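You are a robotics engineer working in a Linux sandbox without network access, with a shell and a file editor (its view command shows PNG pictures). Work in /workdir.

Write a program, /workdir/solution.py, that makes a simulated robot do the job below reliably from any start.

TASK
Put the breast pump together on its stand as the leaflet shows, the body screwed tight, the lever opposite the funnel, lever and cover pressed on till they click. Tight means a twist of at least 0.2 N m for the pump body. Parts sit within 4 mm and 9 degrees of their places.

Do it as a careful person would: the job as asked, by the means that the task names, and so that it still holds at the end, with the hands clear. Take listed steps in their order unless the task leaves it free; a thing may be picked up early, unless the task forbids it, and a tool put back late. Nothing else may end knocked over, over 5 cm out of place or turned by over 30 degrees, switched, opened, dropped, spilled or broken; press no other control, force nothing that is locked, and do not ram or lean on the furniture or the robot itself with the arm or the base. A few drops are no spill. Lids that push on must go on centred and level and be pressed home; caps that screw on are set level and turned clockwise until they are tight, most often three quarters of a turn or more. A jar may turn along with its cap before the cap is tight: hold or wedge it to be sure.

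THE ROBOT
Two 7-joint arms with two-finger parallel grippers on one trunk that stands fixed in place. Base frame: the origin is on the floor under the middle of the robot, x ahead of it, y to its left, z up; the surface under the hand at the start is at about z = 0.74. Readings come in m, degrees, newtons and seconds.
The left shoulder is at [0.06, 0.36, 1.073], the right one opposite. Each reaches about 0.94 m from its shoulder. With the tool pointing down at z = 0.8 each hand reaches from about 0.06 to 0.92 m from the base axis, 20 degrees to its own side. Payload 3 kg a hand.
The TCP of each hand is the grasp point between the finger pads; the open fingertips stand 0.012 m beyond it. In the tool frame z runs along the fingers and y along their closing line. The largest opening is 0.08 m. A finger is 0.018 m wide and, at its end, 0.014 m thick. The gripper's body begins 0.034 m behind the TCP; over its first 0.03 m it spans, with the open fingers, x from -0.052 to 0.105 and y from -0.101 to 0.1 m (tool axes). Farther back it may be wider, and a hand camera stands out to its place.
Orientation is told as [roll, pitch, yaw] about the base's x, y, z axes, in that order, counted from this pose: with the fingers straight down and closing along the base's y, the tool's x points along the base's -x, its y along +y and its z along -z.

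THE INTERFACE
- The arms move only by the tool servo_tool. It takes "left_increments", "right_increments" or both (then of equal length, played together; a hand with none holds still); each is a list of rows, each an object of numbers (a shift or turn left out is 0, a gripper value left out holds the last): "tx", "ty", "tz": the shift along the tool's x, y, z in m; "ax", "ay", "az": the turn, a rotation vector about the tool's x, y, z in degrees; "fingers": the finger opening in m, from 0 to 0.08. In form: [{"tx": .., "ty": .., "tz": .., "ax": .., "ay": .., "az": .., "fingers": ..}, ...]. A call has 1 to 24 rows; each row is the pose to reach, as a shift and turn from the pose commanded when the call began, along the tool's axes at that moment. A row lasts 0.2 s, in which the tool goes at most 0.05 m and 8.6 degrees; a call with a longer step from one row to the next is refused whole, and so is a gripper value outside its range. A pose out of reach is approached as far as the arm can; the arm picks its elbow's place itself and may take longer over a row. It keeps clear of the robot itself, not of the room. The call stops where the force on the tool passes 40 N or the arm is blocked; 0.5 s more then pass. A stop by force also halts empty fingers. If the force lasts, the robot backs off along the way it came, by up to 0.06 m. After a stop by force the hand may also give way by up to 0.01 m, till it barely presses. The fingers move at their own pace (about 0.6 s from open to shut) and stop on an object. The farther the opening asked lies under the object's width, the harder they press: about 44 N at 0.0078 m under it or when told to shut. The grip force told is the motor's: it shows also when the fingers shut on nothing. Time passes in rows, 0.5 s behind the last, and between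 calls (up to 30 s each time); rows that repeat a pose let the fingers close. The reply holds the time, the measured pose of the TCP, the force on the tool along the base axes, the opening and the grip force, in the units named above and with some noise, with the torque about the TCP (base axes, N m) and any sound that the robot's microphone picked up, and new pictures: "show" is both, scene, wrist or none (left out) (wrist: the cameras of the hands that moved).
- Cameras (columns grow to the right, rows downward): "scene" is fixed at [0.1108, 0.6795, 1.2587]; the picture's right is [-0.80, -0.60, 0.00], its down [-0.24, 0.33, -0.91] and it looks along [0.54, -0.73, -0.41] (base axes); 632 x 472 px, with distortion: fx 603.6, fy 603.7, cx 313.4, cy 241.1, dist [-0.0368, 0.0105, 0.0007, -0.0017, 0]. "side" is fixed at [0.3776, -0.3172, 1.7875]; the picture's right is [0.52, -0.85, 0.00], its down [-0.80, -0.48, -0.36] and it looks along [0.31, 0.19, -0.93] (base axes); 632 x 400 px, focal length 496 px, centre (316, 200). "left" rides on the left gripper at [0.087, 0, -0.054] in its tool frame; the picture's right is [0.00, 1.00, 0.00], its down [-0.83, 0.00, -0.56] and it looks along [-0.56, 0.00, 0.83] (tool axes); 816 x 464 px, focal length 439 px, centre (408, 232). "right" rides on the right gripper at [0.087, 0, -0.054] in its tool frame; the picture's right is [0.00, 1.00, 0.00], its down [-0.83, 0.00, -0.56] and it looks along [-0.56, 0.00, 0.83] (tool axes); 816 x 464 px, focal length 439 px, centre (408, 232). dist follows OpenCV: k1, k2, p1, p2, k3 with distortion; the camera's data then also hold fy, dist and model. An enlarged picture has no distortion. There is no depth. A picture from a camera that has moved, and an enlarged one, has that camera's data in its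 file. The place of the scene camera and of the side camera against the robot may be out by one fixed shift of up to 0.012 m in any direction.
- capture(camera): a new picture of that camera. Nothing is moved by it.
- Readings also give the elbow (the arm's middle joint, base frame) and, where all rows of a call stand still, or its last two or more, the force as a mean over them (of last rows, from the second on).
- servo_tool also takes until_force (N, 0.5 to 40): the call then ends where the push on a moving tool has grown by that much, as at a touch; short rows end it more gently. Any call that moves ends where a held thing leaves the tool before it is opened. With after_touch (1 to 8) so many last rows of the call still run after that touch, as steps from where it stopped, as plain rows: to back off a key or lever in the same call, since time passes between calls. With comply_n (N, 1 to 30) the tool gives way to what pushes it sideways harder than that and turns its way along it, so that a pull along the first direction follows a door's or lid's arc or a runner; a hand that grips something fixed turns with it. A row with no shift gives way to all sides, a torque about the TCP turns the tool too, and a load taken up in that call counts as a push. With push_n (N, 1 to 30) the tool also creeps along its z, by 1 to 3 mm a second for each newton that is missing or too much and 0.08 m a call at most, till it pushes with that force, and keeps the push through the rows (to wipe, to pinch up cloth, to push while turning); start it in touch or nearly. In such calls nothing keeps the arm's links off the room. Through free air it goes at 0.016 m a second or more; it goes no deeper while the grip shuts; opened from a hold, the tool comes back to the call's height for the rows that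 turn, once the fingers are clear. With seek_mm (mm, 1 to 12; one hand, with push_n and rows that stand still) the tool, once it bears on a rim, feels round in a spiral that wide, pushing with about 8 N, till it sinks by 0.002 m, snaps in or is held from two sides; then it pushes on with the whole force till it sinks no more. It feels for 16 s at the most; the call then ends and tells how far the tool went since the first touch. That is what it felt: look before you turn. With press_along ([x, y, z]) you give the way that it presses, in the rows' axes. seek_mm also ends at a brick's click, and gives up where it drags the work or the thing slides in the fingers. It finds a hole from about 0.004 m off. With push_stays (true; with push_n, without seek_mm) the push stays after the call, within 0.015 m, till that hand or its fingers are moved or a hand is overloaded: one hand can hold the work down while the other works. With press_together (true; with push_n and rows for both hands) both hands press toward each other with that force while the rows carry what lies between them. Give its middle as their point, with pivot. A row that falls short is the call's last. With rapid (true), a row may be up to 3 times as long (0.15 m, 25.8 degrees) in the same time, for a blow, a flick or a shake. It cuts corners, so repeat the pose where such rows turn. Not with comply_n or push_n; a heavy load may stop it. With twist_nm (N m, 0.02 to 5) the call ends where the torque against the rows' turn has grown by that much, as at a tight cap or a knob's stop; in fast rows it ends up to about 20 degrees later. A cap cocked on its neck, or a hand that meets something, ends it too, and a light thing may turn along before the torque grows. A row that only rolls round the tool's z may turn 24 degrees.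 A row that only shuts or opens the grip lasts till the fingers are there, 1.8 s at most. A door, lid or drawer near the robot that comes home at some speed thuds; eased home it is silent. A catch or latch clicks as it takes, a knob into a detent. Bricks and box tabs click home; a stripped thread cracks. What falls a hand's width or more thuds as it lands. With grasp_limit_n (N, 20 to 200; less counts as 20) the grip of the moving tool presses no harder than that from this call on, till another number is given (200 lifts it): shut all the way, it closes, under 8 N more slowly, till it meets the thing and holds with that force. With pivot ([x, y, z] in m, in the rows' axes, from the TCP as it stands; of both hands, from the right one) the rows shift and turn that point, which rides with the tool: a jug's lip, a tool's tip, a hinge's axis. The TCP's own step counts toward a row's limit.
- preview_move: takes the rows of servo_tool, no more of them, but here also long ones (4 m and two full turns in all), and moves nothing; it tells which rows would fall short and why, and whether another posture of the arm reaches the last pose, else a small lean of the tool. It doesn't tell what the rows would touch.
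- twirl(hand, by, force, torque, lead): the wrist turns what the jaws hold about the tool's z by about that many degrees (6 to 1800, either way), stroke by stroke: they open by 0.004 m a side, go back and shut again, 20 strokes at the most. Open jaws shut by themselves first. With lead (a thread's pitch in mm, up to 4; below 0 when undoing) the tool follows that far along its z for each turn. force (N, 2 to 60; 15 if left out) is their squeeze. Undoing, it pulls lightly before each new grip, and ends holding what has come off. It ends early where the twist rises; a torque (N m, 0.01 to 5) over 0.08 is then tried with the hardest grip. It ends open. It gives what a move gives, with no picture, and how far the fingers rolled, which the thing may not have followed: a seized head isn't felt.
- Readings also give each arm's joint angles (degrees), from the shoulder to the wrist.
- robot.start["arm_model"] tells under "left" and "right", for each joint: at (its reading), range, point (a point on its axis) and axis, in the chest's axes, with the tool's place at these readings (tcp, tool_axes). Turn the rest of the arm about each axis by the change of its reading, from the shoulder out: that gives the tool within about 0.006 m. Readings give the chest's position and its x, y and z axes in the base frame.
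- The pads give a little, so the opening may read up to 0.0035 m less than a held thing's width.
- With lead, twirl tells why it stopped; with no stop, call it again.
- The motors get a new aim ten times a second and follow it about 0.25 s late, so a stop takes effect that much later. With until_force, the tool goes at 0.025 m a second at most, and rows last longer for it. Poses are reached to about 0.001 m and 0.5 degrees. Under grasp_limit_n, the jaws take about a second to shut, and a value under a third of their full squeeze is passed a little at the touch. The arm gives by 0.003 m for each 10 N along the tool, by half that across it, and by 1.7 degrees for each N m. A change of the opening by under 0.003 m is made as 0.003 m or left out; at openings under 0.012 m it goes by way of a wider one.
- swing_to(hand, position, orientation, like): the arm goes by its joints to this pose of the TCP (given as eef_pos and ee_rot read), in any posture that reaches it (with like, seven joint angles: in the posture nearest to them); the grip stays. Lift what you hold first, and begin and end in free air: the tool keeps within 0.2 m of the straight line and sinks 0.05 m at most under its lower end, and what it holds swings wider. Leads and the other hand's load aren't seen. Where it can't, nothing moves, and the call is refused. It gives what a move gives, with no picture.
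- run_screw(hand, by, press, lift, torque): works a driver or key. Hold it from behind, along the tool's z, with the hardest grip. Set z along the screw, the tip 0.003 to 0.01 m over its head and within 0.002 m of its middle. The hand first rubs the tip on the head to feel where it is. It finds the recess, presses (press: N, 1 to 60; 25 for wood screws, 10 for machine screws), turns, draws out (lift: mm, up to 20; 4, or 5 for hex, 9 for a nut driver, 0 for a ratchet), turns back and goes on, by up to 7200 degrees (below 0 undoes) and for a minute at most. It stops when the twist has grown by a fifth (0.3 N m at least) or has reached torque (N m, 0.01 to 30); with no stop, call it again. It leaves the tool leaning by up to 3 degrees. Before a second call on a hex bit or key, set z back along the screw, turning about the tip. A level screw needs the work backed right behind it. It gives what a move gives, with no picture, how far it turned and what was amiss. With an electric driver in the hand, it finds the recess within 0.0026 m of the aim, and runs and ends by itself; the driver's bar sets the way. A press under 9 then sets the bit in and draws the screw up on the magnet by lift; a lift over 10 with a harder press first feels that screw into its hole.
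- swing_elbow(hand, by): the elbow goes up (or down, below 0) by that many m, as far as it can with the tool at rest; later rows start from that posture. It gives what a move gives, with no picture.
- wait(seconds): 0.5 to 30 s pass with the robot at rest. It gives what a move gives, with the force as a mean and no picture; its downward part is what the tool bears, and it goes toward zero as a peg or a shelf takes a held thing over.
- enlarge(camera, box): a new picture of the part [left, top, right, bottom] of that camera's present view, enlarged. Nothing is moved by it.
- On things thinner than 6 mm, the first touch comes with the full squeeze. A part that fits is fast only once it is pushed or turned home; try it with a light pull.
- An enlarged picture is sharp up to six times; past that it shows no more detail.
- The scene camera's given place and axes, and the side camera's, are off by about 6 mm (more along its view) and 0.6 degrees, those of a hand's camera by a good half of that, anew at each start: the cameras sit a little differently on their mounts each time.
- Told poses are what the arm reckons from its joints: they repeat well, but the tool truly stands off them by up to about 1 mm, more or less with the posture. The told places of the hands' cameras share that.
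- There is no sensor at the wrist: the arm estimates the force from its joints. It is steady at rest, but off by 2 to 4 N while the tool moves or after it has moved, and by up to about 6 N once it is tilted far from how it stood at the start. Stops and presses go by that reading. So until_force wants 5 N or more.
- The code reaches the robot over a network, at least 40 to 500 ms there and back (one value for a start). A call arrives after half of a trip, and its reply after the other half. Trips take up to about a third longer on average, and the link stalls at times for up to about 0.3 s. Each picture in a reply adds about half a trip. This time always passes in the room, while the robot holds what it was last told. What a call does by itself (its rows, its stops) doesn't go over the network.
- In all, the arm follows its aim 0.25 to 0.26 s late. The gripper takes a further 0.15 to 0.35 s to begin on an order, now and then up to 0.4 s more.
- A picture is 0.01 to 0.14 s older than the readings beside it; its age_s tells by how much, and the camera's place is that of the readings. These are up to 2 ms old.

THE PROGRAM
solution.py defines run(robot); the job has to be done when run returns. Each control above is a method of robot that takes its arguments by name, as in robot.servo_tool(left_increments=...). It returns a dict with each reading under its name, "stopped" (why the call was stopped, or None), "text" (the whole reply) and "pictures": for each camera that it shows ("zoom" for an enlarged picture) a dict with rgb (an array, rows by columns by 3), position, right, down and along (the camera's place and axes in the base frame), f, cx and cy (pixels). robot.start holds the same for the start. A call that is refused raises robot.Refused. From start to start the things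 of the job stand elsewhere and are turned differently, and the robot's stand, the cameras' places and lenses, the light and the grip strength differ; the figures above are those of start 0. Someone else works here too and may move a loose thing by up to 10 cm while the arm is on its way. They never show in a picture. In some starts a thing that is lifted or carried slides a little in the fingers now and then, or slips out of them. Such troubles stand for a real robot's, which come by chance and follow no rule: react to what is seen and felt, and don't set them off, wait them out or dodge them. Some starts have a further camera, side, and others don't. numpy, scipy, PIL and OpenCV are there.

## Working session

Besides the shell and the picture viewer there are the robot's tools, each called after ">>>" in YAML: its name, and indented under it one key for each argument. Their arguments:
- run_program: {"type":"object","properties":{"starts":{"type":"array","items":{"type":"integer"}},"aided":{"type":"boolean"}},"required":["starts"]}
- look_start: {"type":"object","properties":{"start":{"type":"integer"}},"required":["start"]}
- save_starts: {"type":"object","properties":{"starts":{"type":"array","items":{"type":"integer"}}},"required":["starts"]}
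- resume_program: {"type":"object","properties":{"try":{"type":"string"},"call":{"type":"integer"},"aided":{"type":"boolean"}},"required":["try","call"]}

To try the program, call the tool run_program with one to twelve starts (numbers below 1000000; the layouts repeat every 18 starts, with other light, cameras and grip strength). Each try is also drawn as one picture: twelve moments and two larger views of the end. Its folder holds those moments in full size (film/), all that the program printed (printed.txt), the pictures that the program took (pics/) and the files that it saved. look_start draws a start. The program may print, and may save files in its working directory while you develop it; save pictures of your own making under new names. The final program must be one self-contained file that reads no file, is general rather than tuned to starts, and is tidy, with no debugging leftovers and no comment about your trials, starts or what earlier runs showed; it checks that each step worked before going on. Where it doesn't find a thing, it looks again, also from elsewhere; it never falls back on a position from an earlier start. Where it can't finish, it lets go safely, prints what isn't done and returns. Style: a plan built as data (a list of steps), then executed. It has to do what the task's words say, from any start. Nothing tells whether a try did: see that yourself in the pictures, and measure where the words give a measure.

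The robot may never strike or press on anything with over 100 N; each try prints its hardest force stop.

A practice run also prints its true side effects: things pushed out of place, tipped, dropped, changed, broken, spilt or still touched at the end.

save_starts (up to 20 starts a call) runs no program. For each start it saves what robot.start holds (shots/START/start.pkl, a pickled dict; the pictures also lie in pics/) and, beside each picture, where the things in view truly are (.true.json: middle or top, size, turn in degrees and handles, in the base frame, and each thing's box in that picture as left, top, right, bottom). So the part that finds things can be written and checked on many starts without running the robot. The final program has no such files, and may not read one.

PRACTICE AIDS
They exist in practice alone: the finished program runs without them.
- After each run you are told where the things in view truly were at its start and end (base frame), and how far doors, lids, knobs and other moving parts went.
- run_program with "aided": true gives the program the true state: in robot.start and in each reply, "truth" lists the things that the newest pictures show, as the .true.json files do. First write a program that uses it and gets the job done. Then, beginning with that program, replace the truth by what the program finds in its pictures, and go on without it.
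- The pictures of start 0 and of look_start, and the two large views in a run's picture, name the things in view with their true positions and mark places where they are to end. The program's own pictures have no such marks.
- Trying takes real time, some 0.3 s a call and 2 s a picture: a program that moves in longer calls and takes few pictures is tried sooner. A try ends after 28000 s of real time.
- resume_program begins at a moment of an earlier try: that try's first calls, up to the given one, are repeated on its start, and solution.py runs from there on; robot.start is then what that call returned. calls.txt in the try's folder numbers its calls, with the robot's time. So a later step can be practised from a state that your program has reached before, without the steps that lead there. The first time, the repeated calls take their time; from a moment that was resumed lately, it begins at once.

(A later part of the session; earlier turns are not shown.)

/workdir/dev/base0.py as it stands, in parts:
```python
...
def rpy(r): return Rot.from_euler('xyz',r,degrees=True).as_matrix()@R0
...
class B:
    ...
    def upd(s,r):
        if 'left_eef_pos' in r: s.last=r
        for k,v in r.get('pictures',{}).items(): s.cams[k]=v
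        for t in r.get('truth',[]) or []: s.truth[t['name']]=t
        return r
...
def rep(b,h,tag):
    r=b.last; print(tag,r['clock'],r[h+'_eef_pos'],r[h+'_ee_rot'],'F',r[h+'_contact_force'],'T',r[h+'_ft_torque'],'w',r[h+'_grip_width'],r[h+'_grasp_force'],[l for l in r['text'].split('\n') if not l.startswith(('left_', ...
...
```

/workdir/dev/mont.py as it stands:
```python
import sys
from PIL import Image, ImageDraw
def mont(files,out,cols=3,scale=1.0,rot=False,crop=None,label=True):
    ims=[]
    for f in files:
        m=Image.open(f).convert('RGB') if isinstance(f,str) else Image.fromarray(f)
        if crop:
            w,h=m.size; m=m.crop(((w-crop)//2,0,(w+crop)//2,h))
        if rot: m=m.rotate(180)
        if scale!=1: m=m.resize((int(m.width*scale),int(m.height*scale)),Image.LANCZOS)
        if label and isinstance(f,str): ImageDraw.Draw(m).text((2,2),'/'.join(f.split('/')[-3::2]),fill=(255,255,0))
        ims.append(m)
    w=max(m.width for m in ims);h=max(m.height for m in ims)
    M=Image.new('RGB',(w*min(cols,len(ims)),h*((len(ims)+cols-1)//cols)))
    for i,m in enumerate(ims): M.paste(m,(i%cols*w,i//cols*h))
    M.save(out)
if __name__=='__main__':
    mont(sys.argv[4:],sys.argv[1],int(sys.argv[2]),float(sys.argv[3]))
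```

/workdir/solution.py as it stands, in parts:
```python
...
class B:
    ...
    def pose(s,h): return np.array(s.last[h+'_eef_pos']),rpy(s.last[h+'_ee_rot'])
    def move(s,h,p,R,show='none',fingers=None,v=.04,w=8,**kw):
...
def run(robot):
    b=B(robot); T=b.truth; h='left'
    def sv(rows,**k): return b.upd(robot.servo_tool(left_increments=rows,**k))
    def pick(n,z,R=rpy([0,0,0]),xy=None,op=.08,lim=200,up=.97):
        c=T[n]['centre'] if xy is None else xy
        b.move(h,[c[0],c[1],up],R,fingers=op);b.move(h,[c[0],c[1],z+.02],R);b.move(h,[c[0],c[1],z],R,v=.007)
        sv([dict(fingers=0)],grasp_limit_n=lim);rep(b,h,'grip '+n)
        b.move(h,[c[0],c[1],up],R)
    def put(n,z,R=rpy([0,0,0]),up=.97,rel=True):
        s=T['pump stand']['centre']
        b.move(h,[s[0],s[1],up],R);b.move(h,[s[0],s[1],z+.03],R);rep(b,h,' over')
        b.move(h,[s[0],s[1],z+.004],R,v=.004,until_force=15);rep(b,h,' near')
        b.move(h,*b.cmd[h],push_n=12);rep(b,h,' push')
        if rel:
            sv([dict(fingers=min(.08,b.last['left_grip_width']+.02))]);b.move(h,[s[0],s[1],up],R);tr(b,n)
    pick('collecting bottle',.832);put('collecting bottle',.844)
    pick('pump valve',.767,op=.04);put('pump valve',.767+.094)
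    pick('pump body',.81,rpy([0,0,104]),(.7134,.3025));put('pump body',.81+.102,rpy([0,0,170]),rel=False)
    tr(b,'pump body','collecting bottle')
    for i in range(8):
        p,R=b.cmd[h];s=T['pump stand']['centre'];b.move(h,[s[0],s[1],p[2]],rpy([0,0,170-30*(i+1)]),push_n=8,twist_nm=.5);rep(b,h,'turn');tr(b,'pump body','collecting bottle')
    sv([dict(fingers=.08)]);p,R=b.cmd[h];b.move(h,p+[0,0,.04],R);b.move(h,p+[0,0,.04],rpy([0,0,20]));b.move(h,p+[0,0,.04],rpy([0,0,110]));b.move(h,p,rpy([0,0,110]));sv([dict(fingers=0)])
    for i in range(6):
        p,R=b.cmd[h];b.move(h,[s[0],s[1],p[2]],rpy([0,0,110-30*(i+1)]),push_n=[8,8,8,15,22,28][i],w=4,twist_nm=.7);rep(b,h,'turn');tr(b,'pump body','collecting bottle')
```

>>> run_program:
  starts: [6]
  aided: true

```text
start 6: the program ran to its end; ended at 88 s after 68 calls; force stops 0; side effects: pump valve is still touched; picture: runs/005_start6/film.png
truly, at the start (base frame, m): pump stand middle [0.729, 0.176, 0.763], turned 59.0 degrees; collecting bottle middle [0.546, 0.054, 0.787], turned -53.0 degrees; pump valve middle [0.552, 0.175, 0.752], turned 171.0 degrees; pump diaphragm middle [0.666, 0.055, 0.752], turned 10.0 degrees; pump stem middle [0.771, 0.004, 0.763], turned -156.0 degrees; pump funnel middle [0.653, 0.539, 0.769], turned 141.0 degrees; funnel cushion middle [0.547, 0.243, 0.762], turned -174.0 degrees; pump body middle [0.709, 0.32, 0.78], turned -76.0 degrees; pump lever middle [0.723, -0.178, 0.76], turned 54.0 degrees; funnel cover middle [0.711, 0.433, 0.752], turned -4.0 degrees; lever post middle [0.67, -0.232, 0.787], turned -63.0 degrees; funnel block middle [0.61, 0.375, 0.751], turned -90.0 degrees
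truly, at the end (base frame, m): pump stand middle [0.729, 0.175, 0.763], turned 58.0 degrees; collecting bottle middle [0.728, 0.175, 0.795], turned -73.0 degrees; pump valve middle [0.727, 0.175, 0.839], turned 57.0 degrees; pump diaphragm middle [0.666, 0.055, 0.752], turned 10.0 degrees; pump stem middle [0.771, 0.004, 0.763], turned -156.0 degrees; pump funnel middle [0.653, 0.539, 0.769], turned 141.0 degrees; funnel cushion middle [0.547, 0.243, 0.762], turned -174.0 degrees; pump body middle [0.798, 0.062, 0.76], turned 54.0 degrees; pump lever middle [0.723, -0.178, 0.76], turned 54.0 degrees; funnel cover middle [0.711, 0.433, 0.752], turned -4.0 degrees; leaflet middle [0.946, 0.141, 0.873], turned -91.0 degrees; lever post middle [0.67, -0.232, 0.787], turned -63.0 degrees; funnel block middle [0.61, 0.375, 0.751], turned -90.0 degrees
0.0492 33.1 
    [('pump body', [0.736, 0.204, 0.88], -108.0, 40), ('collecting bottle', [0.73, 0.173, 0.801], -51.0, 5)]
turn 54.5 [0.729, 0.1751, 0.8858] [-0.4, 0.0, 50.3] F [-0.3, 2.5, 1.2] T [-0.16, 0.12, -0.04] w 0.0492 33.0 
    [('pump body', [0.75, 0.197, 0.876], -139.0, 44), ('collecting bottle', [0.729, 0.174, 0.8], -53.0, 3)]
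turn 56.2 [0.7294, 0.1742, 0.8832] [0.0, 0.0, 19.9] F [0.6, 1.6, 4.7] T [0.2, 0.05, 0.04] w 0.0488 32.8 
    [('pump body', [0.758, 0.183, 0.876], -172.0, 48), ('collecting bottle', [0.729, 0.174, 0.799], -55.0, 2)]
turn 57.8 [0.7298, 0.175, 0.8823] [0.0, 0.0, -10.0] F [3.4, 0.0, 5.4] T [0.33, -0.02, -0.05] w 0.0488 32.6 
    [('pump body', [0.758, 0.169, 0.875], 158.0, 48), ('collecting bottle', [0.728, 0.174, 0.799], -55.0, 2)]
turn 59.4 [0.7298, 0.1744, 0.8824] [0.2, -0.5, -40.1] F [8.5, 2.1, 7.7] T [-0.36, 0.11, 0.11] w 0.0488 32.9 
    [('pump body', [0.75, 0.155, 0.875], 128.0, 48), ('collecting bottle', [0.727, 0.174, 0.799], -57.0, 4)]
turn 61.0 [0.7283, 0.1742, 0.8826] [-0.3, -0.2, -70.0] F [5.9, -0.6, 7.5] T [-0.21, 0.06, -0.06] w 0.0488 32.8 
    [('pump body', [0.735, 0.147, 0.875], 98.0, 48), ('collecting bottle', [0.727, 0.176, 0.799], -57.0, 4)]
turn 75.3 [0.7284, 0.1767, 0.8697] [0.4, -0.3, 80.4] F [-0.6, 0.6, 7.3] T [-0.26, -0.09, -0.17] w 0.0 26.3 
    [('pump body', [0.798, 0.062, 0.76], 54.0, 89), ('collecting bottle', [0.728, 0.176, 0.799], -59.0, 0)]
turn 77.7 [0.729, 0.1746, 0.8695] [0.1, -0.2, 49.7] F [1.2, 1.4, 9.7] T [-0.1, 0.13, -0.1] w 0.0 26.8 
    [('pump body', [0.798, 0.062, 0.76], 54.0, 89), ('collecting bottle', [0.729, 0.175, 0.799], -64.0, 0)]
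turn 80.1 [0.7287, 0.1758, 0.8698] [-0.3, 0.1, 19.9] F [2.0, 0.8, 10.6] T [-0.02, 0.38, -0.09] w 0.0 26.4 
    [('pump body', [0.798, 0.062, 0.76], 54.0, 89), ('collecting bottle', [0.729, 0.175, 0.799], -65.0, 0)]
turn 82.5 [0.7297, 0.1747, 0.8676] [0.1, -0.3, -9.8] F [1.1, 0.5, 15.7] T [-0.08, 0.27, -0.05] w 0.0 26.4 
    [('pump body', [0.798, 0.062, 0.76], 54.0, 89), ('collecting bottle', [0.729, 0.174, 0.798], -66.0, 0)]
turn 85.2 [0.7297, 0.1752, 0.8646] [0.1, -0.1, -40.0] F [2.8, 2.8, 20.6] T [-0.4, -0.12, -0.06] w 0.0 26.3 
    [('pump body', [0.798, 0.062, 0.76], 54.0, 89), ('collecting bottle', [0.728, 0.175, 0.796], -69.0, 0)]
turn 87.6 [0.7302, 0.1743, 0.8635] [-0.1, -0.3, -70.0] F [2.0, -1.0, 28.4] T [0.01, 0.1, -0.2] w 0.0 26.9 
    [('pump body', [0.798, 0.062, 0.76], 54.0, 89), ('collecting bottle', [0.728, 0.175, 0.795], -72.0, 0)]
```

```bash
cd /workdir; cut -c1-330 runs/005_start6/printed.txt | head -34; wc -l runs/005_start6/calls.txt
```

```text
grip collecting bottle 6.3 [0.546, 0.0539, 0.8324] [0.0, 0.0, 0.0] F [-0.4, 1.1, 1.8] T [-0.13, 0.08, -0.24] w 0.0329 33.9 
 over 10.9 [0.7295, 0.1754, 0.8751] [-0.1, -0.1, 0.0] F [-0.5, -0.1, 0.7] T [-0.08, 0.04, -0.09] w 0.0329 34.5 
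 near 12.9 [0.7295, 0.1759, 0.8485] [-0.1, 0.0, 0.0] F [0.0, 0.3, 0.1] T [-0.01, 0.03, -0.29] w 0.0329 34.0 
 push 13.7 [0.7298, 0.1758, 0.8441] [-0.1, 0.0, 0.0] F [-0.6, 1.4, 0.6] T [-0.21, 0.1, -0.01] w 0.0329 34.0 
    [('collecting bottle', [0.729, 0.177, 0.799], -53.0, 0)]
grip pump valve 22.4 [0.5518, 0.1751, 0.7661] [0.0, 0.0, 0.0] F [1.1, 1.8, 2.6] T [-0.26, 0.15, -0.13] w 0.0144 34.4 
 over 28.4 [0.728, 0.1758, 0.8907] [0.0, 0.0, -0.1] F [1.1, 1.5, -0.7] T [-0.21, 0.11, -0.02] w 0.0144 34.8 
 near 30.4 [0.7283, 0.1754, 0.8647] [-0.1, 0.0, 0.0] F [0.7, 0.7, 0.1] T [-0.18, 0.19, -0.06] w 0.0144 33.9 
 push 31.2 [0.7285, 0.1757, 0.8603] [0.0, 0.0, 0.0] F [0.9, 0.9, 0.0] T [-0.2, 0.04, -0.2] w 0.0144 34.2 
    [('pump valve', [0.729, 0.177, 0.846], 170.0, 0)]
grip pump body 41.5 [0.7134, 0.3029, 0.8094] [0.3, -0.2, 104.1] F [-0.8, -0.7, 0.8] T [-0.04, -0.06, -0.14] w 0.0496 34.2 
 over 45.8 [0.7224, 0.2279, 0.9414] [0.1, -0.2, 142.8] F [0.3, 0.6, 1.5] T [-0.11, 0.15, -0.17] w 0.0496 34.0 
 near 47.8 [0.7228, 0.2285, 0.9148] [0.1, -0.2, 142.8] F [-0.3, 0.2, 0.3] T [-0.04, 0.12, -0.07] w 0.0496 34.2 
 push 48.6 [0.7228, 0.2282, 0.91] [0.1, -0.2, 142.8] F [-0.6, 0.2, 0.3] T [0.04, -0.23, -0.23] w 0.0496 33.8 
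    [('pump body', [0.709, 0.241, 0.881], -38.0, 0), ('collecting bottle', [0.729, 0.177, 0.799], -53.0, 0)]
turn 49.6 [0.7245, 0.2113, 0.9081] [-0.3, 0.2, 141.9] F [-0.5, -0.1, -0.9] T [0.08, 0.08, -0.08] w 0.0496 33.5 ['left hand out of reach, approached as far as the arm can: row 1 (row 1: joint 7 at its end (1 is at the shoulder); short by 0.009 m and 0.0 degrees)']
    [('pump body', [0.711, 0.224, 0.879], -39.0, 1), ('collecting bottle', [0.729, 0.174, 0.8], -52.0, 4)]
turn 51.2 [0.7295, 0.1768, 0.902] [0.4, -0.1, 110.1] F [0.8, 2.5, -1.7] T [-0.04, 0.06, -0.26] w 0.0492 33.4 
    [('pump body', [0.722, 0.206, 0.887], -76.0, 34), ('collecting bottle', [0.729, 0.171, 0.802], -50.0, 6)]
turn 52.9 [0.7284, 0.1744, 0.8918] [0.0, -0.3, 79.8] F [0.4, 0.8, 1.8] T [0.11, 0.06, -0.14] w 0.0492 33.1 
    [('pump body', [0.736, 0.204, 0.88], -108.0, 40), ('collecting bottle', [0.73, 0.173, 0.801], -51.0, 5)]
turn 54.5 [0.729, 0.1751, 0.8858] [-0.4, 0.0, 50.3] F [-0.3, 2.5, 1.2] T [-0.16, 0.12, -0.04] w 0.0492 33.0 
    [('pump body', [0.75, 0.197, 0.876], -139.0, 44), ('collecting bottle', [0.729, 0.174, 0.8], -53.0, 3)]
turn 56.2 [0.7294, 0.1742, 0.8832] [0.0, 0.0, 19.9] F [0.6, 1.6, 4.7] T [0.2, 0.05, 0.04] w 0.0488 32.8 
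    [('pump body', [0.758, 0.183, 0.876], -172.0, 48), ('collecting bottle', [0.729, 0.174, 0.799], -55.0, 2)]
turn 57.8 [0.7298, 0.175, 0.8823] [0.0, 0.0, -10.0] F [3.4, 0.0, 5.4] T [0.33, -0.02, -0.05] w 0.0488 32.6 
    [('pump body', [0.758, 0.169, 0.875], 158.0, 48), ('collecting bottle', [0.728, 0.174, 0.799], -55.0, 2)]
turn 59.4 [0.7298, 0.1744, 0.8824] [0.2, -0.5, -40.1] F [8.5, 2.1, 7.7] T [-0.36, 0.11, 0.11] w 0.0488 32.9 
    [('pump body', [0.75, 0.155, 0.875], 128.0, 48), ('collecting bottle', [0.727, 0.174, 0.799], -57.0, 4)]
turn 61.0 [0.7283, 0.1742, 0.8826] [-0.3, -0.2, -70.0] F [5.9, -0.6, 7.5] T [-0.21, 0.06, -0.06] w 0.0488 32.8 
    [('pump body', [0.735, 0.147, 0.875], 98.0, 48), ('collecting bottle', [0.727, 0.176, 0.799], -57.0, 4)]
turn 75.3 [0.7284, 0.1767, 0.8697] [0.4, -0.3, 80.4] F [-0.6, 0.6, 7.3] T [-0.26, -0.09, -0.17] w 0.0 26.3 
    [('pump body', [0.798, 0.062, 0.76], 54.0, 89), ('collecting bottle', [0.728, 0.176, 0.799], -59.0, 0)]
turn 77.7 [0.729, 0.1746, 0.8695] [0.1, -0.2, 49.7] F [1.2, 1.4, 9.7] T [-0.1, 0.13, -0.1] w 0.0 26.8 
68 runs/005_start6/calls.txt
```

```bash
cd /workdir; sed -n 20,30p runs/005_start6/calls.txt | tr '\n' ';'; python3 - <<'E'
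s=open('solution.py').read()
s=s.replace("    pick('collecting bottle',.832);put('collecting bottle',.844)\n    pick('pump valve',.767,op=.04);put('pump valve',.767+.094)\n","")
s=s.replace("b.move(h,*b.cmd[h],push_n=12)","sv([{}]*8,push_n=10);b.cmd[h]=b.pose(h)").replace("170","130")
open('solution.py','w').write(s)
E
```

```text
20 30.4 s servo_tool;21 31.2 s servo_tool;22 32.4 s servo_tool;23 33.6 s servo_tool;24 33.8 s capture;25 37.1 s servo_tool;26 38.5 s servo_tool;27 39.7 s servo_tool;28 41.5 s servo_tool;29 42.9 s servo_tool;30 45.0 s servo_tool;
```

>>> resume_program:
  try: "005_start6"
  call: 23
  aided: true

```text
start 6: the program ran to its end; ended at 90 s after 44 calls; force stops 0; side effects: pump body is still touched; picture: runs/006_start6/film.png
truly, at the start (base frame, m): pump stand middle [0.729, 0.176, 0.763], turned 59.0 degrees; collecting bottle middle [0.546, 0.054, 0.787], turned -53.0 degrees; pump valve middle [0.552, 0.175, 0.752], turned 171.0 degrees; pump diaphragm middle [0.666, 0.055, 0.752], turned 10.0 degrees; pump stem middle [0.771, 0.004, 0.763], turned -156.0 degrees; pump funnel middle [0.653, 0.539, 0.769], turned 141.0 degrees; funnel cushion middle [0.547, 0.243, 0.762], turned -174.0 degrees; pump body middle [0.709, 0.32, 0.78], turned -76.0 degrees; pump lever middle [0.723, -0.178, 0.76], turned 54.0 degrees; funnel cover middle [0.711, 0.433, 0.752], turned -4.0 degrees; lever post middle [0.67, -0.232, 0.787], turned -63.0 degrees; funnel block middle [0.61, 0.375, 0.751], turned -90.0 degrees
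truly, at the end (base frame, m): pump stand middle [0.729, 0.176, 0.763], turned 59.0 degrees; collecting bottle middle [0.728, 0.177, 0.799], turned -70.0 degrees; pump valve middle [0.728, 0.178, 0.846], turned 153.0 degrees; pump diaphragm middle [0.666, 0.055, 0.752], turned 10.0 degrees; pump stem middle [0.771, 0.004, 0.763], turned -156.0 degrees; pump funnel middle [0.653, 0.539, 0.769], turned 141.0 degrees; funnel cushion middle [0.547, 0.243, 0.762], turned -174.0 degrees; pump body middle [0.735, 0.195, 0.875], turned -111.0 degrees; pump lever middle [0.723, -0.178, 0.76], turned 54.0 degrees; funnel cover middle [0.711, 0.433, 0.752], turned -4.0 degrees; leaflet middle [0.946, 0.141, 0.873], turned -91.0 degrees; lever post middle [0.67, -0.232, 0.787], turned -63.0 degrees; funnel block middle [0.61, 0.375, 0.751], turned -90.0 degrees
 [('pump body', [0.743, 0.188, 0.878], -141.0, 0), ('collecting bottle', [0.729, 0.177, 0.799], -58.0, 0)]
turn 56.5 [0.7291, 0.1756, 0.9088] [-0.1, -0.1, 10.1] F [1.5, 0.2, 7.2] T [-0.42, -0.06, -0.01] w 0.0492 33.6 
    [('pump body', [0.746, 0.18, 0.878], -171.0, 0), ('collecting bottle', [0.728, 0.177, 0.799], -60.0, 0)]
turn 58.1 [0.7292, 0.176, 0.9086] [-0.3, 0.0, -20.3] F [1.4, -0.3, 8.2] T [-0.01, 0.16, -0.07] w 0.0492 33.9 
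    [('pump body', [0.745, 0.171, 0.878], 159.0, 0), ('collecting bottle', [0.728, 0.177, 0.799], -60.0, 0)]
turn 59.7 [0.7289, 0.1756, 0.9083] [0.0, 0.1, -49.9] F [3.8, 0.8, 6.9] T [-0.57, 0.31, -0.23] w 0.0492 34.1 
    [('pump body', [0.74, 0.163, 0.878], 129.0, 0), ('collecting bottle', [0.728, 0.177, 0.799], -60.0, 0)]
turn 61.3 [0.729, 0.1761, 0.9082] [0.0, 0.2, -80.2] F [1.8, -3.0, 6.1] T [-0.2, 0.15, -0.11] w 0.0492 33.9 
    [('pump body', [0.731, 0.16, 0.878], 99.0, 1), ('collecting bottle', [0.728, 0.177, 0.799], -61.0, 1)]
turn 63.0 [0.729, 0.1765, 0.908] [0.2, 0.0, -110.0] F [3.0, -2.4, 6.9] T [0.13, 0.25, 0.13] w 0.0492 33.8 
    [('pump body', [0.722, 0.161, 0.878], 69.0, 1), ('collecting bottle', [0.728, 0.177, 0.799], -61.0, 1)]
turn 77.8 [0.7284, 0.1764, 0.9026] [0.1, -0.2, 80.0] F [2.0, 1.0, 8.9] T [-0.04, 0.0, -0.17] w 0.0492 33.5 
    [('pump body', [0.714, 0.164, 0.877], 39.0, 0), ('collecting bottle', [0.728, 0.175, 0.799], -65.0, 0)]
turn 80.2 [0.7293, 0.1761, 0.9024] [0.0, 0.0, 50.4] F [3.0, 1.3, 7.8] T [-0.09, 0.31, -0.06] w 0.0492 34.2 
    [('pump body', [0.71, 0.172, 0.876], 9.0, 1), ('collecting bottle', [0.728, 0.175, 0.799], -66.0, 0)]
turn 82.6 [0.7302, 0.1757, 0.9021] [0.0, 0.2, 19.9] F [2.9, -0.8, 6.1] T [0.04, 0.17, -0.06] w 0.0492 34.1 
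    [('pump body', [0.711, 0.183, 0.876], -22.0, 1), ('collecting bottle', [0.728, 0.175, 0.799], -68.0, 1)]
turn 85.0 [0.7293, 0.1753, 0.9019] [0.0, -0.5, -10.0] F [1.8, 1.9, 14.9] T [0.03, -0.23, -0.15] w 0.0492 34.3 
    [('pump body', [0.715, 0.191, 0.876], -51.0, 1), ('collecting bottle', [0.728, 0.176, 0.799], -68.0, 1)]
turn 87.5 [0.7297, 0.1748, 0.9012] [0.0, -0.1, -40.0] F [4.4, -2.8, 20.7] T [0.04, 0.4, -0.24] w 0.0492 33.8 
    [('pump body', [0.725, 0.195, 0.875], -82.0, 1), ('collecting bottle', [0.728, 0.176, 0.799], -69.0, 1)]
turn 89.9 [0.7295, 0.1746, 0.9008] [0.1, -0.1, -70.0] F [2.4, -2.9, 26.7] T [-0.11, 0.11, 0.07] w 0.0492 33.5 
    [('pump body', [0.735, 0.195, 0.875], -111.0, 1), ('collecting bottle', [0.728, 0.177, 0.799], -70.0, 1)]
```

```bash
cd /workdir; cut -c1-330 runs/006*/printed.txt | head -14
```

```text
grip pump body 41.4 [0.713, 0.3023, 0.8106] [-0.1, 0.0, 104.1] F [-0.6, -0.6, 1.3] T [0.0, 0.01, -0.09] w 0.0492 33.9 
 over 45.4 [0.729, 0.1765, 0.9415] [-0.1, 0.0, 129.9] F [0.3, 2.0, -0.9] T [-0.3, -0.02, -0.15] w 0.0492 34.1 
 near 47.4 [0.729, 0.1757, 0.9158] [-0.1, 0.0, 129.8] F [-1.2, -0.2, 0.9] T [-0.04, -0.02, -0.25] w 0.0492 34.3 
 push 49.6 [0.7293, 0.1757, 0.9099] [0.1, 0.0, 129.8] F [-0.5, -0.3, 10.0] T [0.1, 0.32, -0.2] w 0.0492 33.6 
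    [('pump body', [0.718, 0.191, 0.879], -51.0, 0), ('collecting bottle', [0.73, 0.177, 0.799], -53.0, 0)]
turn 51.7 [0.7292, 0.1761, 0.9097] [-0.1, 0.0, 100.4] F [0.0, 0.6, 7.0] T [-0.29, 0.04, -0.12] w 0.0492 33.9 
    [('pump body', [0.726, 0.195, 0.879], -80.0, 0), ('collecting bottle', [0.73, 0.177, 0.799], -54.0, 0)]
turn 53.3 [0.7291, 0.1762, 0.9094] [-0.1, -0.1, 70.0] F [0.7, 1.5, 4.8] T [-0.11, 0.25, -0.21] w 0.0492 33.8 
    [('pump body', [0.735, 0.194, 0.878], -111.0, 0), ('collecting bottle', [0.729, 0.177, 0.799], -57.0, 0)]
turn 54.9 [0.7293, 0.1757, 0.9091] [0.0, -0.3, 40.0] F [-0.5, 1.2, 8.2] T [-0.24, 0.02, -0.13] w 0.0492 34.0 
    [('pump body', [0.743, 0.188, 0.878], -141.0, 0), ('collecting bottle', [0.729, 0.177, 0.799], -58.0, 0)]
turn 56.5 [0.7291, 0.1756, 0.9088] [-0.1, -0.1, 10.1] F [1.5, 0.2, 7.2] T [-0.42, -0.06, -0.01] w 0.0492 33.6 
    [('pump body', [0.746, 0.18, 0.878], -171.0, 0), ('collecting bottle', [0.728, 0.177, 0.799], -60.0, 0)]
turn 58.1 [0.7292, 0.176, 0.9086] [-0.3, 0.0, -20.3] F [1.4, -0.3, 8.2] T [-0.01, 0.16, -0.07] w 0.0492 33.9 
```

```bash
cd /workdir; tail -2 runs/006_start6/calls.txt; cat dev/base0.py > solution.py; cat >> solution.py <<'E'
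def run(robot):
    b=B(robot); T=b.truth; h='left'; s=[.729,.176]
    def sv(rows,**k): return b.upd(robot.servo_tool(left_increments=rows,**k))
    def rel(): 
        b.upd(robot.capture(camera='scene')); print('    z',T['pump body']['centre'][2],T['collecting bottle']['centre'][2],'yaw',T['pump body']['yaw'],'rel',(T['pump body']['yaw']-T['collecting bottle']['yaw'])%360,'stand',T['pump stand']['yaw'])
    def back(y0):
        sv([dict(fingers=.08)]);b.move(h,s+[.94],rpy([0,0,y0]));b.move(h,s+[.94],rpy([0,0,y0+90]));b.move(h,s+[.94],rpy([0,0,y0+180]));b.move(h,s+[.903],rpy([0,0,y0+180]));sv([dict(fingers=0)]);rel()
    back(-70)
    for k in range(2):
      for i in range(6):
        p,R=b.cmd[h];b.move(h,[s[0],s[1],p[2]],rpy([0,0,110-30*(i+1)]),push_n=[[6]*6,[6,10,15,20,28,28]][k][i],w=4,twist_nm=.8);rep(b,h,'turn');rel()
      back(-70)
E
```

```text
66 89.9 s servo_tool
67 90.0 s capture
```

>>> resume_program:
  try: "006_start6"
  call: 67
  aided: true

```text
start 6: the program ran to its end; ended at 156 s after 45 calls; force stops 1, the hardest at 53 N; side effects: pump body is still touched; picture: runs/007_start6/film.png
truly, at the start (base frame, m): pump stand middle [0.729, 0.176, 0.763], turned 59.0 degrees; collecting bottle middle [0.546, 0.054, 0.787], turned -53.0 degrees; pump valve middle [0.552, 0.175, 0.752], turned 171.0 degrees; pump diaphragm middle [0.666, 0.055, 0.752], turned 10.0 degrees; pump stem middle [0.771, 0.004, 0.763], turned -156.0 degrees; pump funnel middle [0.653, 0.539, 0.769], turned 141.0 degrees; funnel cushion middle [0.547, 0.243, 0.762], turned -174.0 degrees; pump body middle [0.709, 0.32, 0.78], turned -76.0 degrees; pump lever middle [0.723, -0.178, 0.76], turned 54.0 degrees; funnel cover middle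 [0.711, 0.433, 0.752], turned -4.0 degrees; lever post middle [0.67, -0.232, 0.787], turned -63.0 degrees; funnel block middle [0.61, 0.375, 0.751], turned -90.0 degrees
truly, at the end (base frame, m): pump stand middle [0.741, 0.151, 0.763], turned -44.0 degrees; collecting bottle middle [0.74, 0.153, 0.801], turned -136.0 degrees; pump valve middle [0.739, 0.158, 0.848], turned 89.0 degrees; pump diaphragm middle [0.666, 0.055, 0.752], turned 10.0 degrees; pump stem middle [0.771, 0.004, 0.763], turned -156.0 degrees; pump funnel middle [0.653, 0.539, 0.769], turned 141.0 degrees; funnel cushion middle [0.547, 0.243, 0.762], turned -174.0 degrees; pump body middle [0.749, 0.175, 0.876], turned -126.0 degrees; pump lever middle [0.723, -0.178, 0.76], turned 54.0 degrees; funnel cover middle [0.711, 0.433, 0.752], turned -4.0 degrees; leaflet middle [0.946, 0.141, 0.873], turned -91.0 degrees; lever post middle [0.67, -0.232, 0.787], turned -63.0 degrees; funnel block middle [0.61, 0.375, 0.751], turned -90.0 degrees
    z 0.877 0.8 yaw 54.0 rel 78.0 stand 59.0
turn 104.5 [0.7263, 0.182, 0.8845] [0.4, -0.5, 80.0] F [3.4, 2.2, 6.0] T [0.04, 0.01, -0.14] w 0.0278 34.0 
    z 0.876 0.8 yaw 24.0 rel 50.0 stand 59.0
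turn 106.9 [0.7296, 0.1766, 0.884] [0.2, -0.3, 50.0] F [4.3, 3.1, 6.0] T [0.29, 0.02, -0.23] w 0.0274 34.4 
    z 0.876 0.8 yaw -6.0 rel 26.0 stand 56.0
turn 109.4 [0.7294, 0.1736, 0.8835] [-0.8, 0.2, 19.8] F [3.9, -1.0, 7.5] T [0.01, -0.46, 0.01] w 0.0274 33.9 
    z 0.876 0.8 yaw -36.0 rel 1.0 stand 52.0
turn 111.8 [0.728, 0.1722, 0.8835] [-0.9, 0.2, -10.1] F [1.4, -4.0, 5.9] T [-0.62, -0.16, 0.02] w 0.0274 34.2 
    z 0.876 0.8 yaw -66.0 rel 337.0 stand 50.0
turn 114.2 [0.7277, 0.1752, 0.8832] [-0.2, 0.2, -39.9] F [-2.6, -5.3, 4.6] T [-0.69, 0.04, -0.07] w 0.0274 34.6 
    z 0.876 0.8 yaw -96.0 rel 310.0 stand 49.0
turn 116.6 [0.7275, 0.177, 0.8826] [-0.6, 0.2, -70.0] F [-5.8, -5.7, 6.2] T [-0.52, 0.06, -0.1] w 0.0274 33.9 
    z 0.875 0.8 yaw -126.0 rel 285.0 stand 47.0
    z 0.876 0.8 yaw -126.0 rel 286.0 stand 47.0
turn 131.3 [0.7292, 0.1796, 0.8994] [0.1, -1.2, 79.9] F [-5.6, 3.2, 6.0] T [-0.06, 0.15, -0.07] w 0.0488 33.8 
    z 0.875 0.801 yaw -157.0 rel 263.0 stand 39.0
turn 133.7 [0.7312, 0.1779, 0.8992] [-0.7, -0.4, 50.2] F [1.3, 4.9, 8.1] T [0.17, -0.11, -0.22] w 0.0488 33.3 
    z 0.876 0.801 yaw 174.0 rel 250.0 stand 22.0
turn 136.1 [0.7303, 0.1759, 0.8997] [0.4, -0.5, 20.2] F [-0.2, 7.5, 16.6] T [0.05, -0.27, -0.1] w 0.0488 33.4 
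    z 0.877 0.802 yaw 144.0 rel 229.0 stand 12.0
turn 138.5 [0.732, 0.1758, 0.8992] [-0.2, -0.8, -10.2] F [7.8, 6.1, 18.4] T [-0.13, -0.16, -0.07] w 0.0488 33.3 
    z 0.877 0.802 yaw 114.0 rel 215.0 stand -4.0
turn 140.9 [0.7307, 0.1732, 0.8991] [-0.1, -0.6, -39.9] F [9.4, 1.9, 26.6] T [0.05, -0.44, -0.04] w 0.0488 33.7 
    z 0.877 0.802 yaw 85.0 rel 202.0 stand -20.0
turn 143.3 [0.7283, 0.1725, 0.8993] [-0.2, -0.4, -70.0] F [8.2, -4.9, 30.4] T [-0.22, -0.13, -0.13] w 0.0488 34.5 
    z 0.878 0.803 yaw 55.0 rel 188.0 stand -37.0
    z 0.876 0.801 yaw -126.0 rel 10.0 stand -44.0
```

```bash
cd /workdir; cut -c1-330 runs/007*/printed.txt | head -4
```

```text
    z 0.877 0.8 yaw 54.0 rel 78.0 stand 59.0
turn 104.5 [0.7263, 0.182, 0.8845] [0.4, -0.5, 80.0] F [3.4, 2.2, 6.0] T [0.04, 0.01, -0.14] w 0.0278 34.0 
    z 0.876 0.8 yaw 24.0 rel 50.0 stand 59.0
turn 106.9 [0.7296, 0.1766, 0.884] [0.2, -0.3, 50.0] F [4.3, 3.1, 6.0] T [0.29, 0.02, -0.23] w 0.0274 34.4 
```

```bash
cd /workdir; ls runs/007_start6/film; python3 - <<'E'
import sys;sys.path.insert(0,'dev')
from rect import *
import glob
fs=sorted(glob.glob('runs/007_start6/pics/*_scene.png'))
mont([cv2.resize(cv2.imread(f)[100:300,200:380,::-1],None,fx=2,fy=2,interpolation=cv2.INTER_CUBIC) for f in [sorted(glob.glob('runs/006_start6/pics/*_scene.png'))[-1],fs[1],fs[3],fs[7],fs[8],fs[11],fs[-2],fs[-1]]],'tmp/a.png',4)
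E
```

```text
00_32s.png
01_50s.png
02_61s.png
03_83s.png
04_96s.png
05_105s.png
06_110s.png
07_117s.png
08_131s.png
09_139s.png
10_143s.png
11_156s.png
```

View /workdir/tmp/a.png

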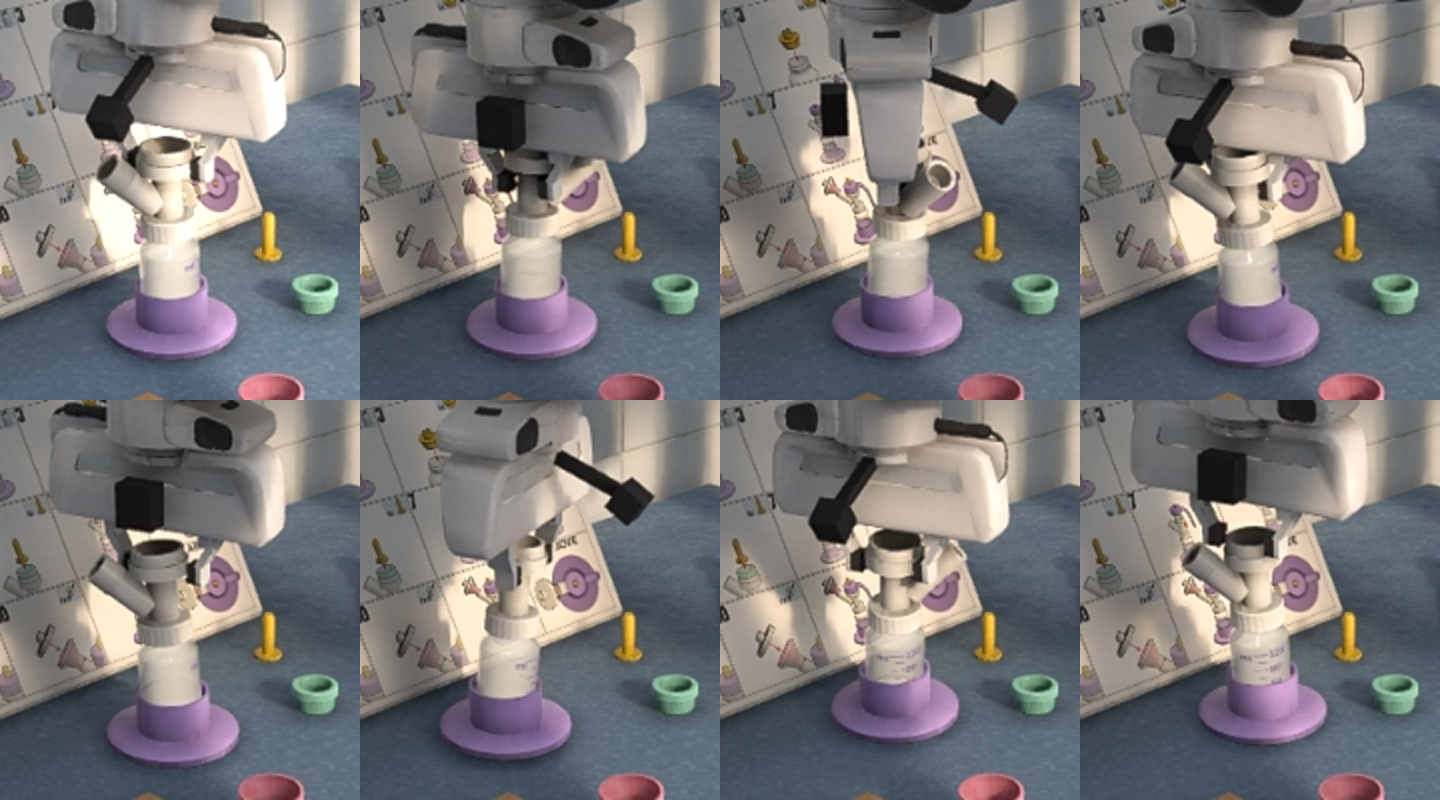

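```bash
cd /workdir; cat dev/base0.py > solution.py; cat >> solution.py <<'E'
import time,os
def run(robot):
    b=B(robot); t0=time.time()
    S=[((.42,.17,1.12,20),(.42,-.17,1.12,-20)),((.40,.48,1.12,-25),(.40,-.42,1.12,25)),((.68,.52,1.12,-90),(.68,-.42,1.12,90)),((.64,.16,1.14,-45),(.64,-.16,1.14,45))]
    S=[S[0],S[3],S[2],S[1]]
    out=[{k:v for k,v in robot.start.items()}]
    for st in S:
        rows={};n=1;da={}
        for h,(x,y,z,yaw) in zip(('left','right'),st):
            R=rpy([0,12,yaw]);p0,Ra=b.cmd[h];d=Ra.T@(np.array([x,y,z])-p0); a=Rot.from_matrix(Ra.T@R).as_rotvec(degrees=True)
            n=max(n,int(np.ceil(max(np.linalg.norm(d)/.045,np.linalg.norm(a)/8))));da[h]=np.r_[d,a];b.cmd[h]=(np.array([x,y,z]),R)
        for h in da: rows[h+'_increments']=[dict(zip(('tx','ty','tz','ax','ay','az'),map(float,da[h]*min(1,i/n)))) for i in range(1,n+3)]
        out.append(b.upd(robot.servo_tool(**rows,show='wrist')))
        if 'reach' in b.last['text']: print(b.last['text'][-300:])
    out.append(robot.capture(camera='scene'))
    if abs(robot.start['left_eef_pos'][0]-.5833)<1e-3:
        robot.enlarge(camera='left',box=[90,350,290,464]);robot.enlarge(camera='left',box=[540,350,740,464])
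    pickle.dump(out,open('survey.pkl','wb'))
    t1=time.time();A=np.random.rand(1000,1000);[np.hypot(A,A) for i in range(20)]
    print(t0,t1-t0,time.time()-t1,os.cpu_count())
E
```

```text
(no output)
```

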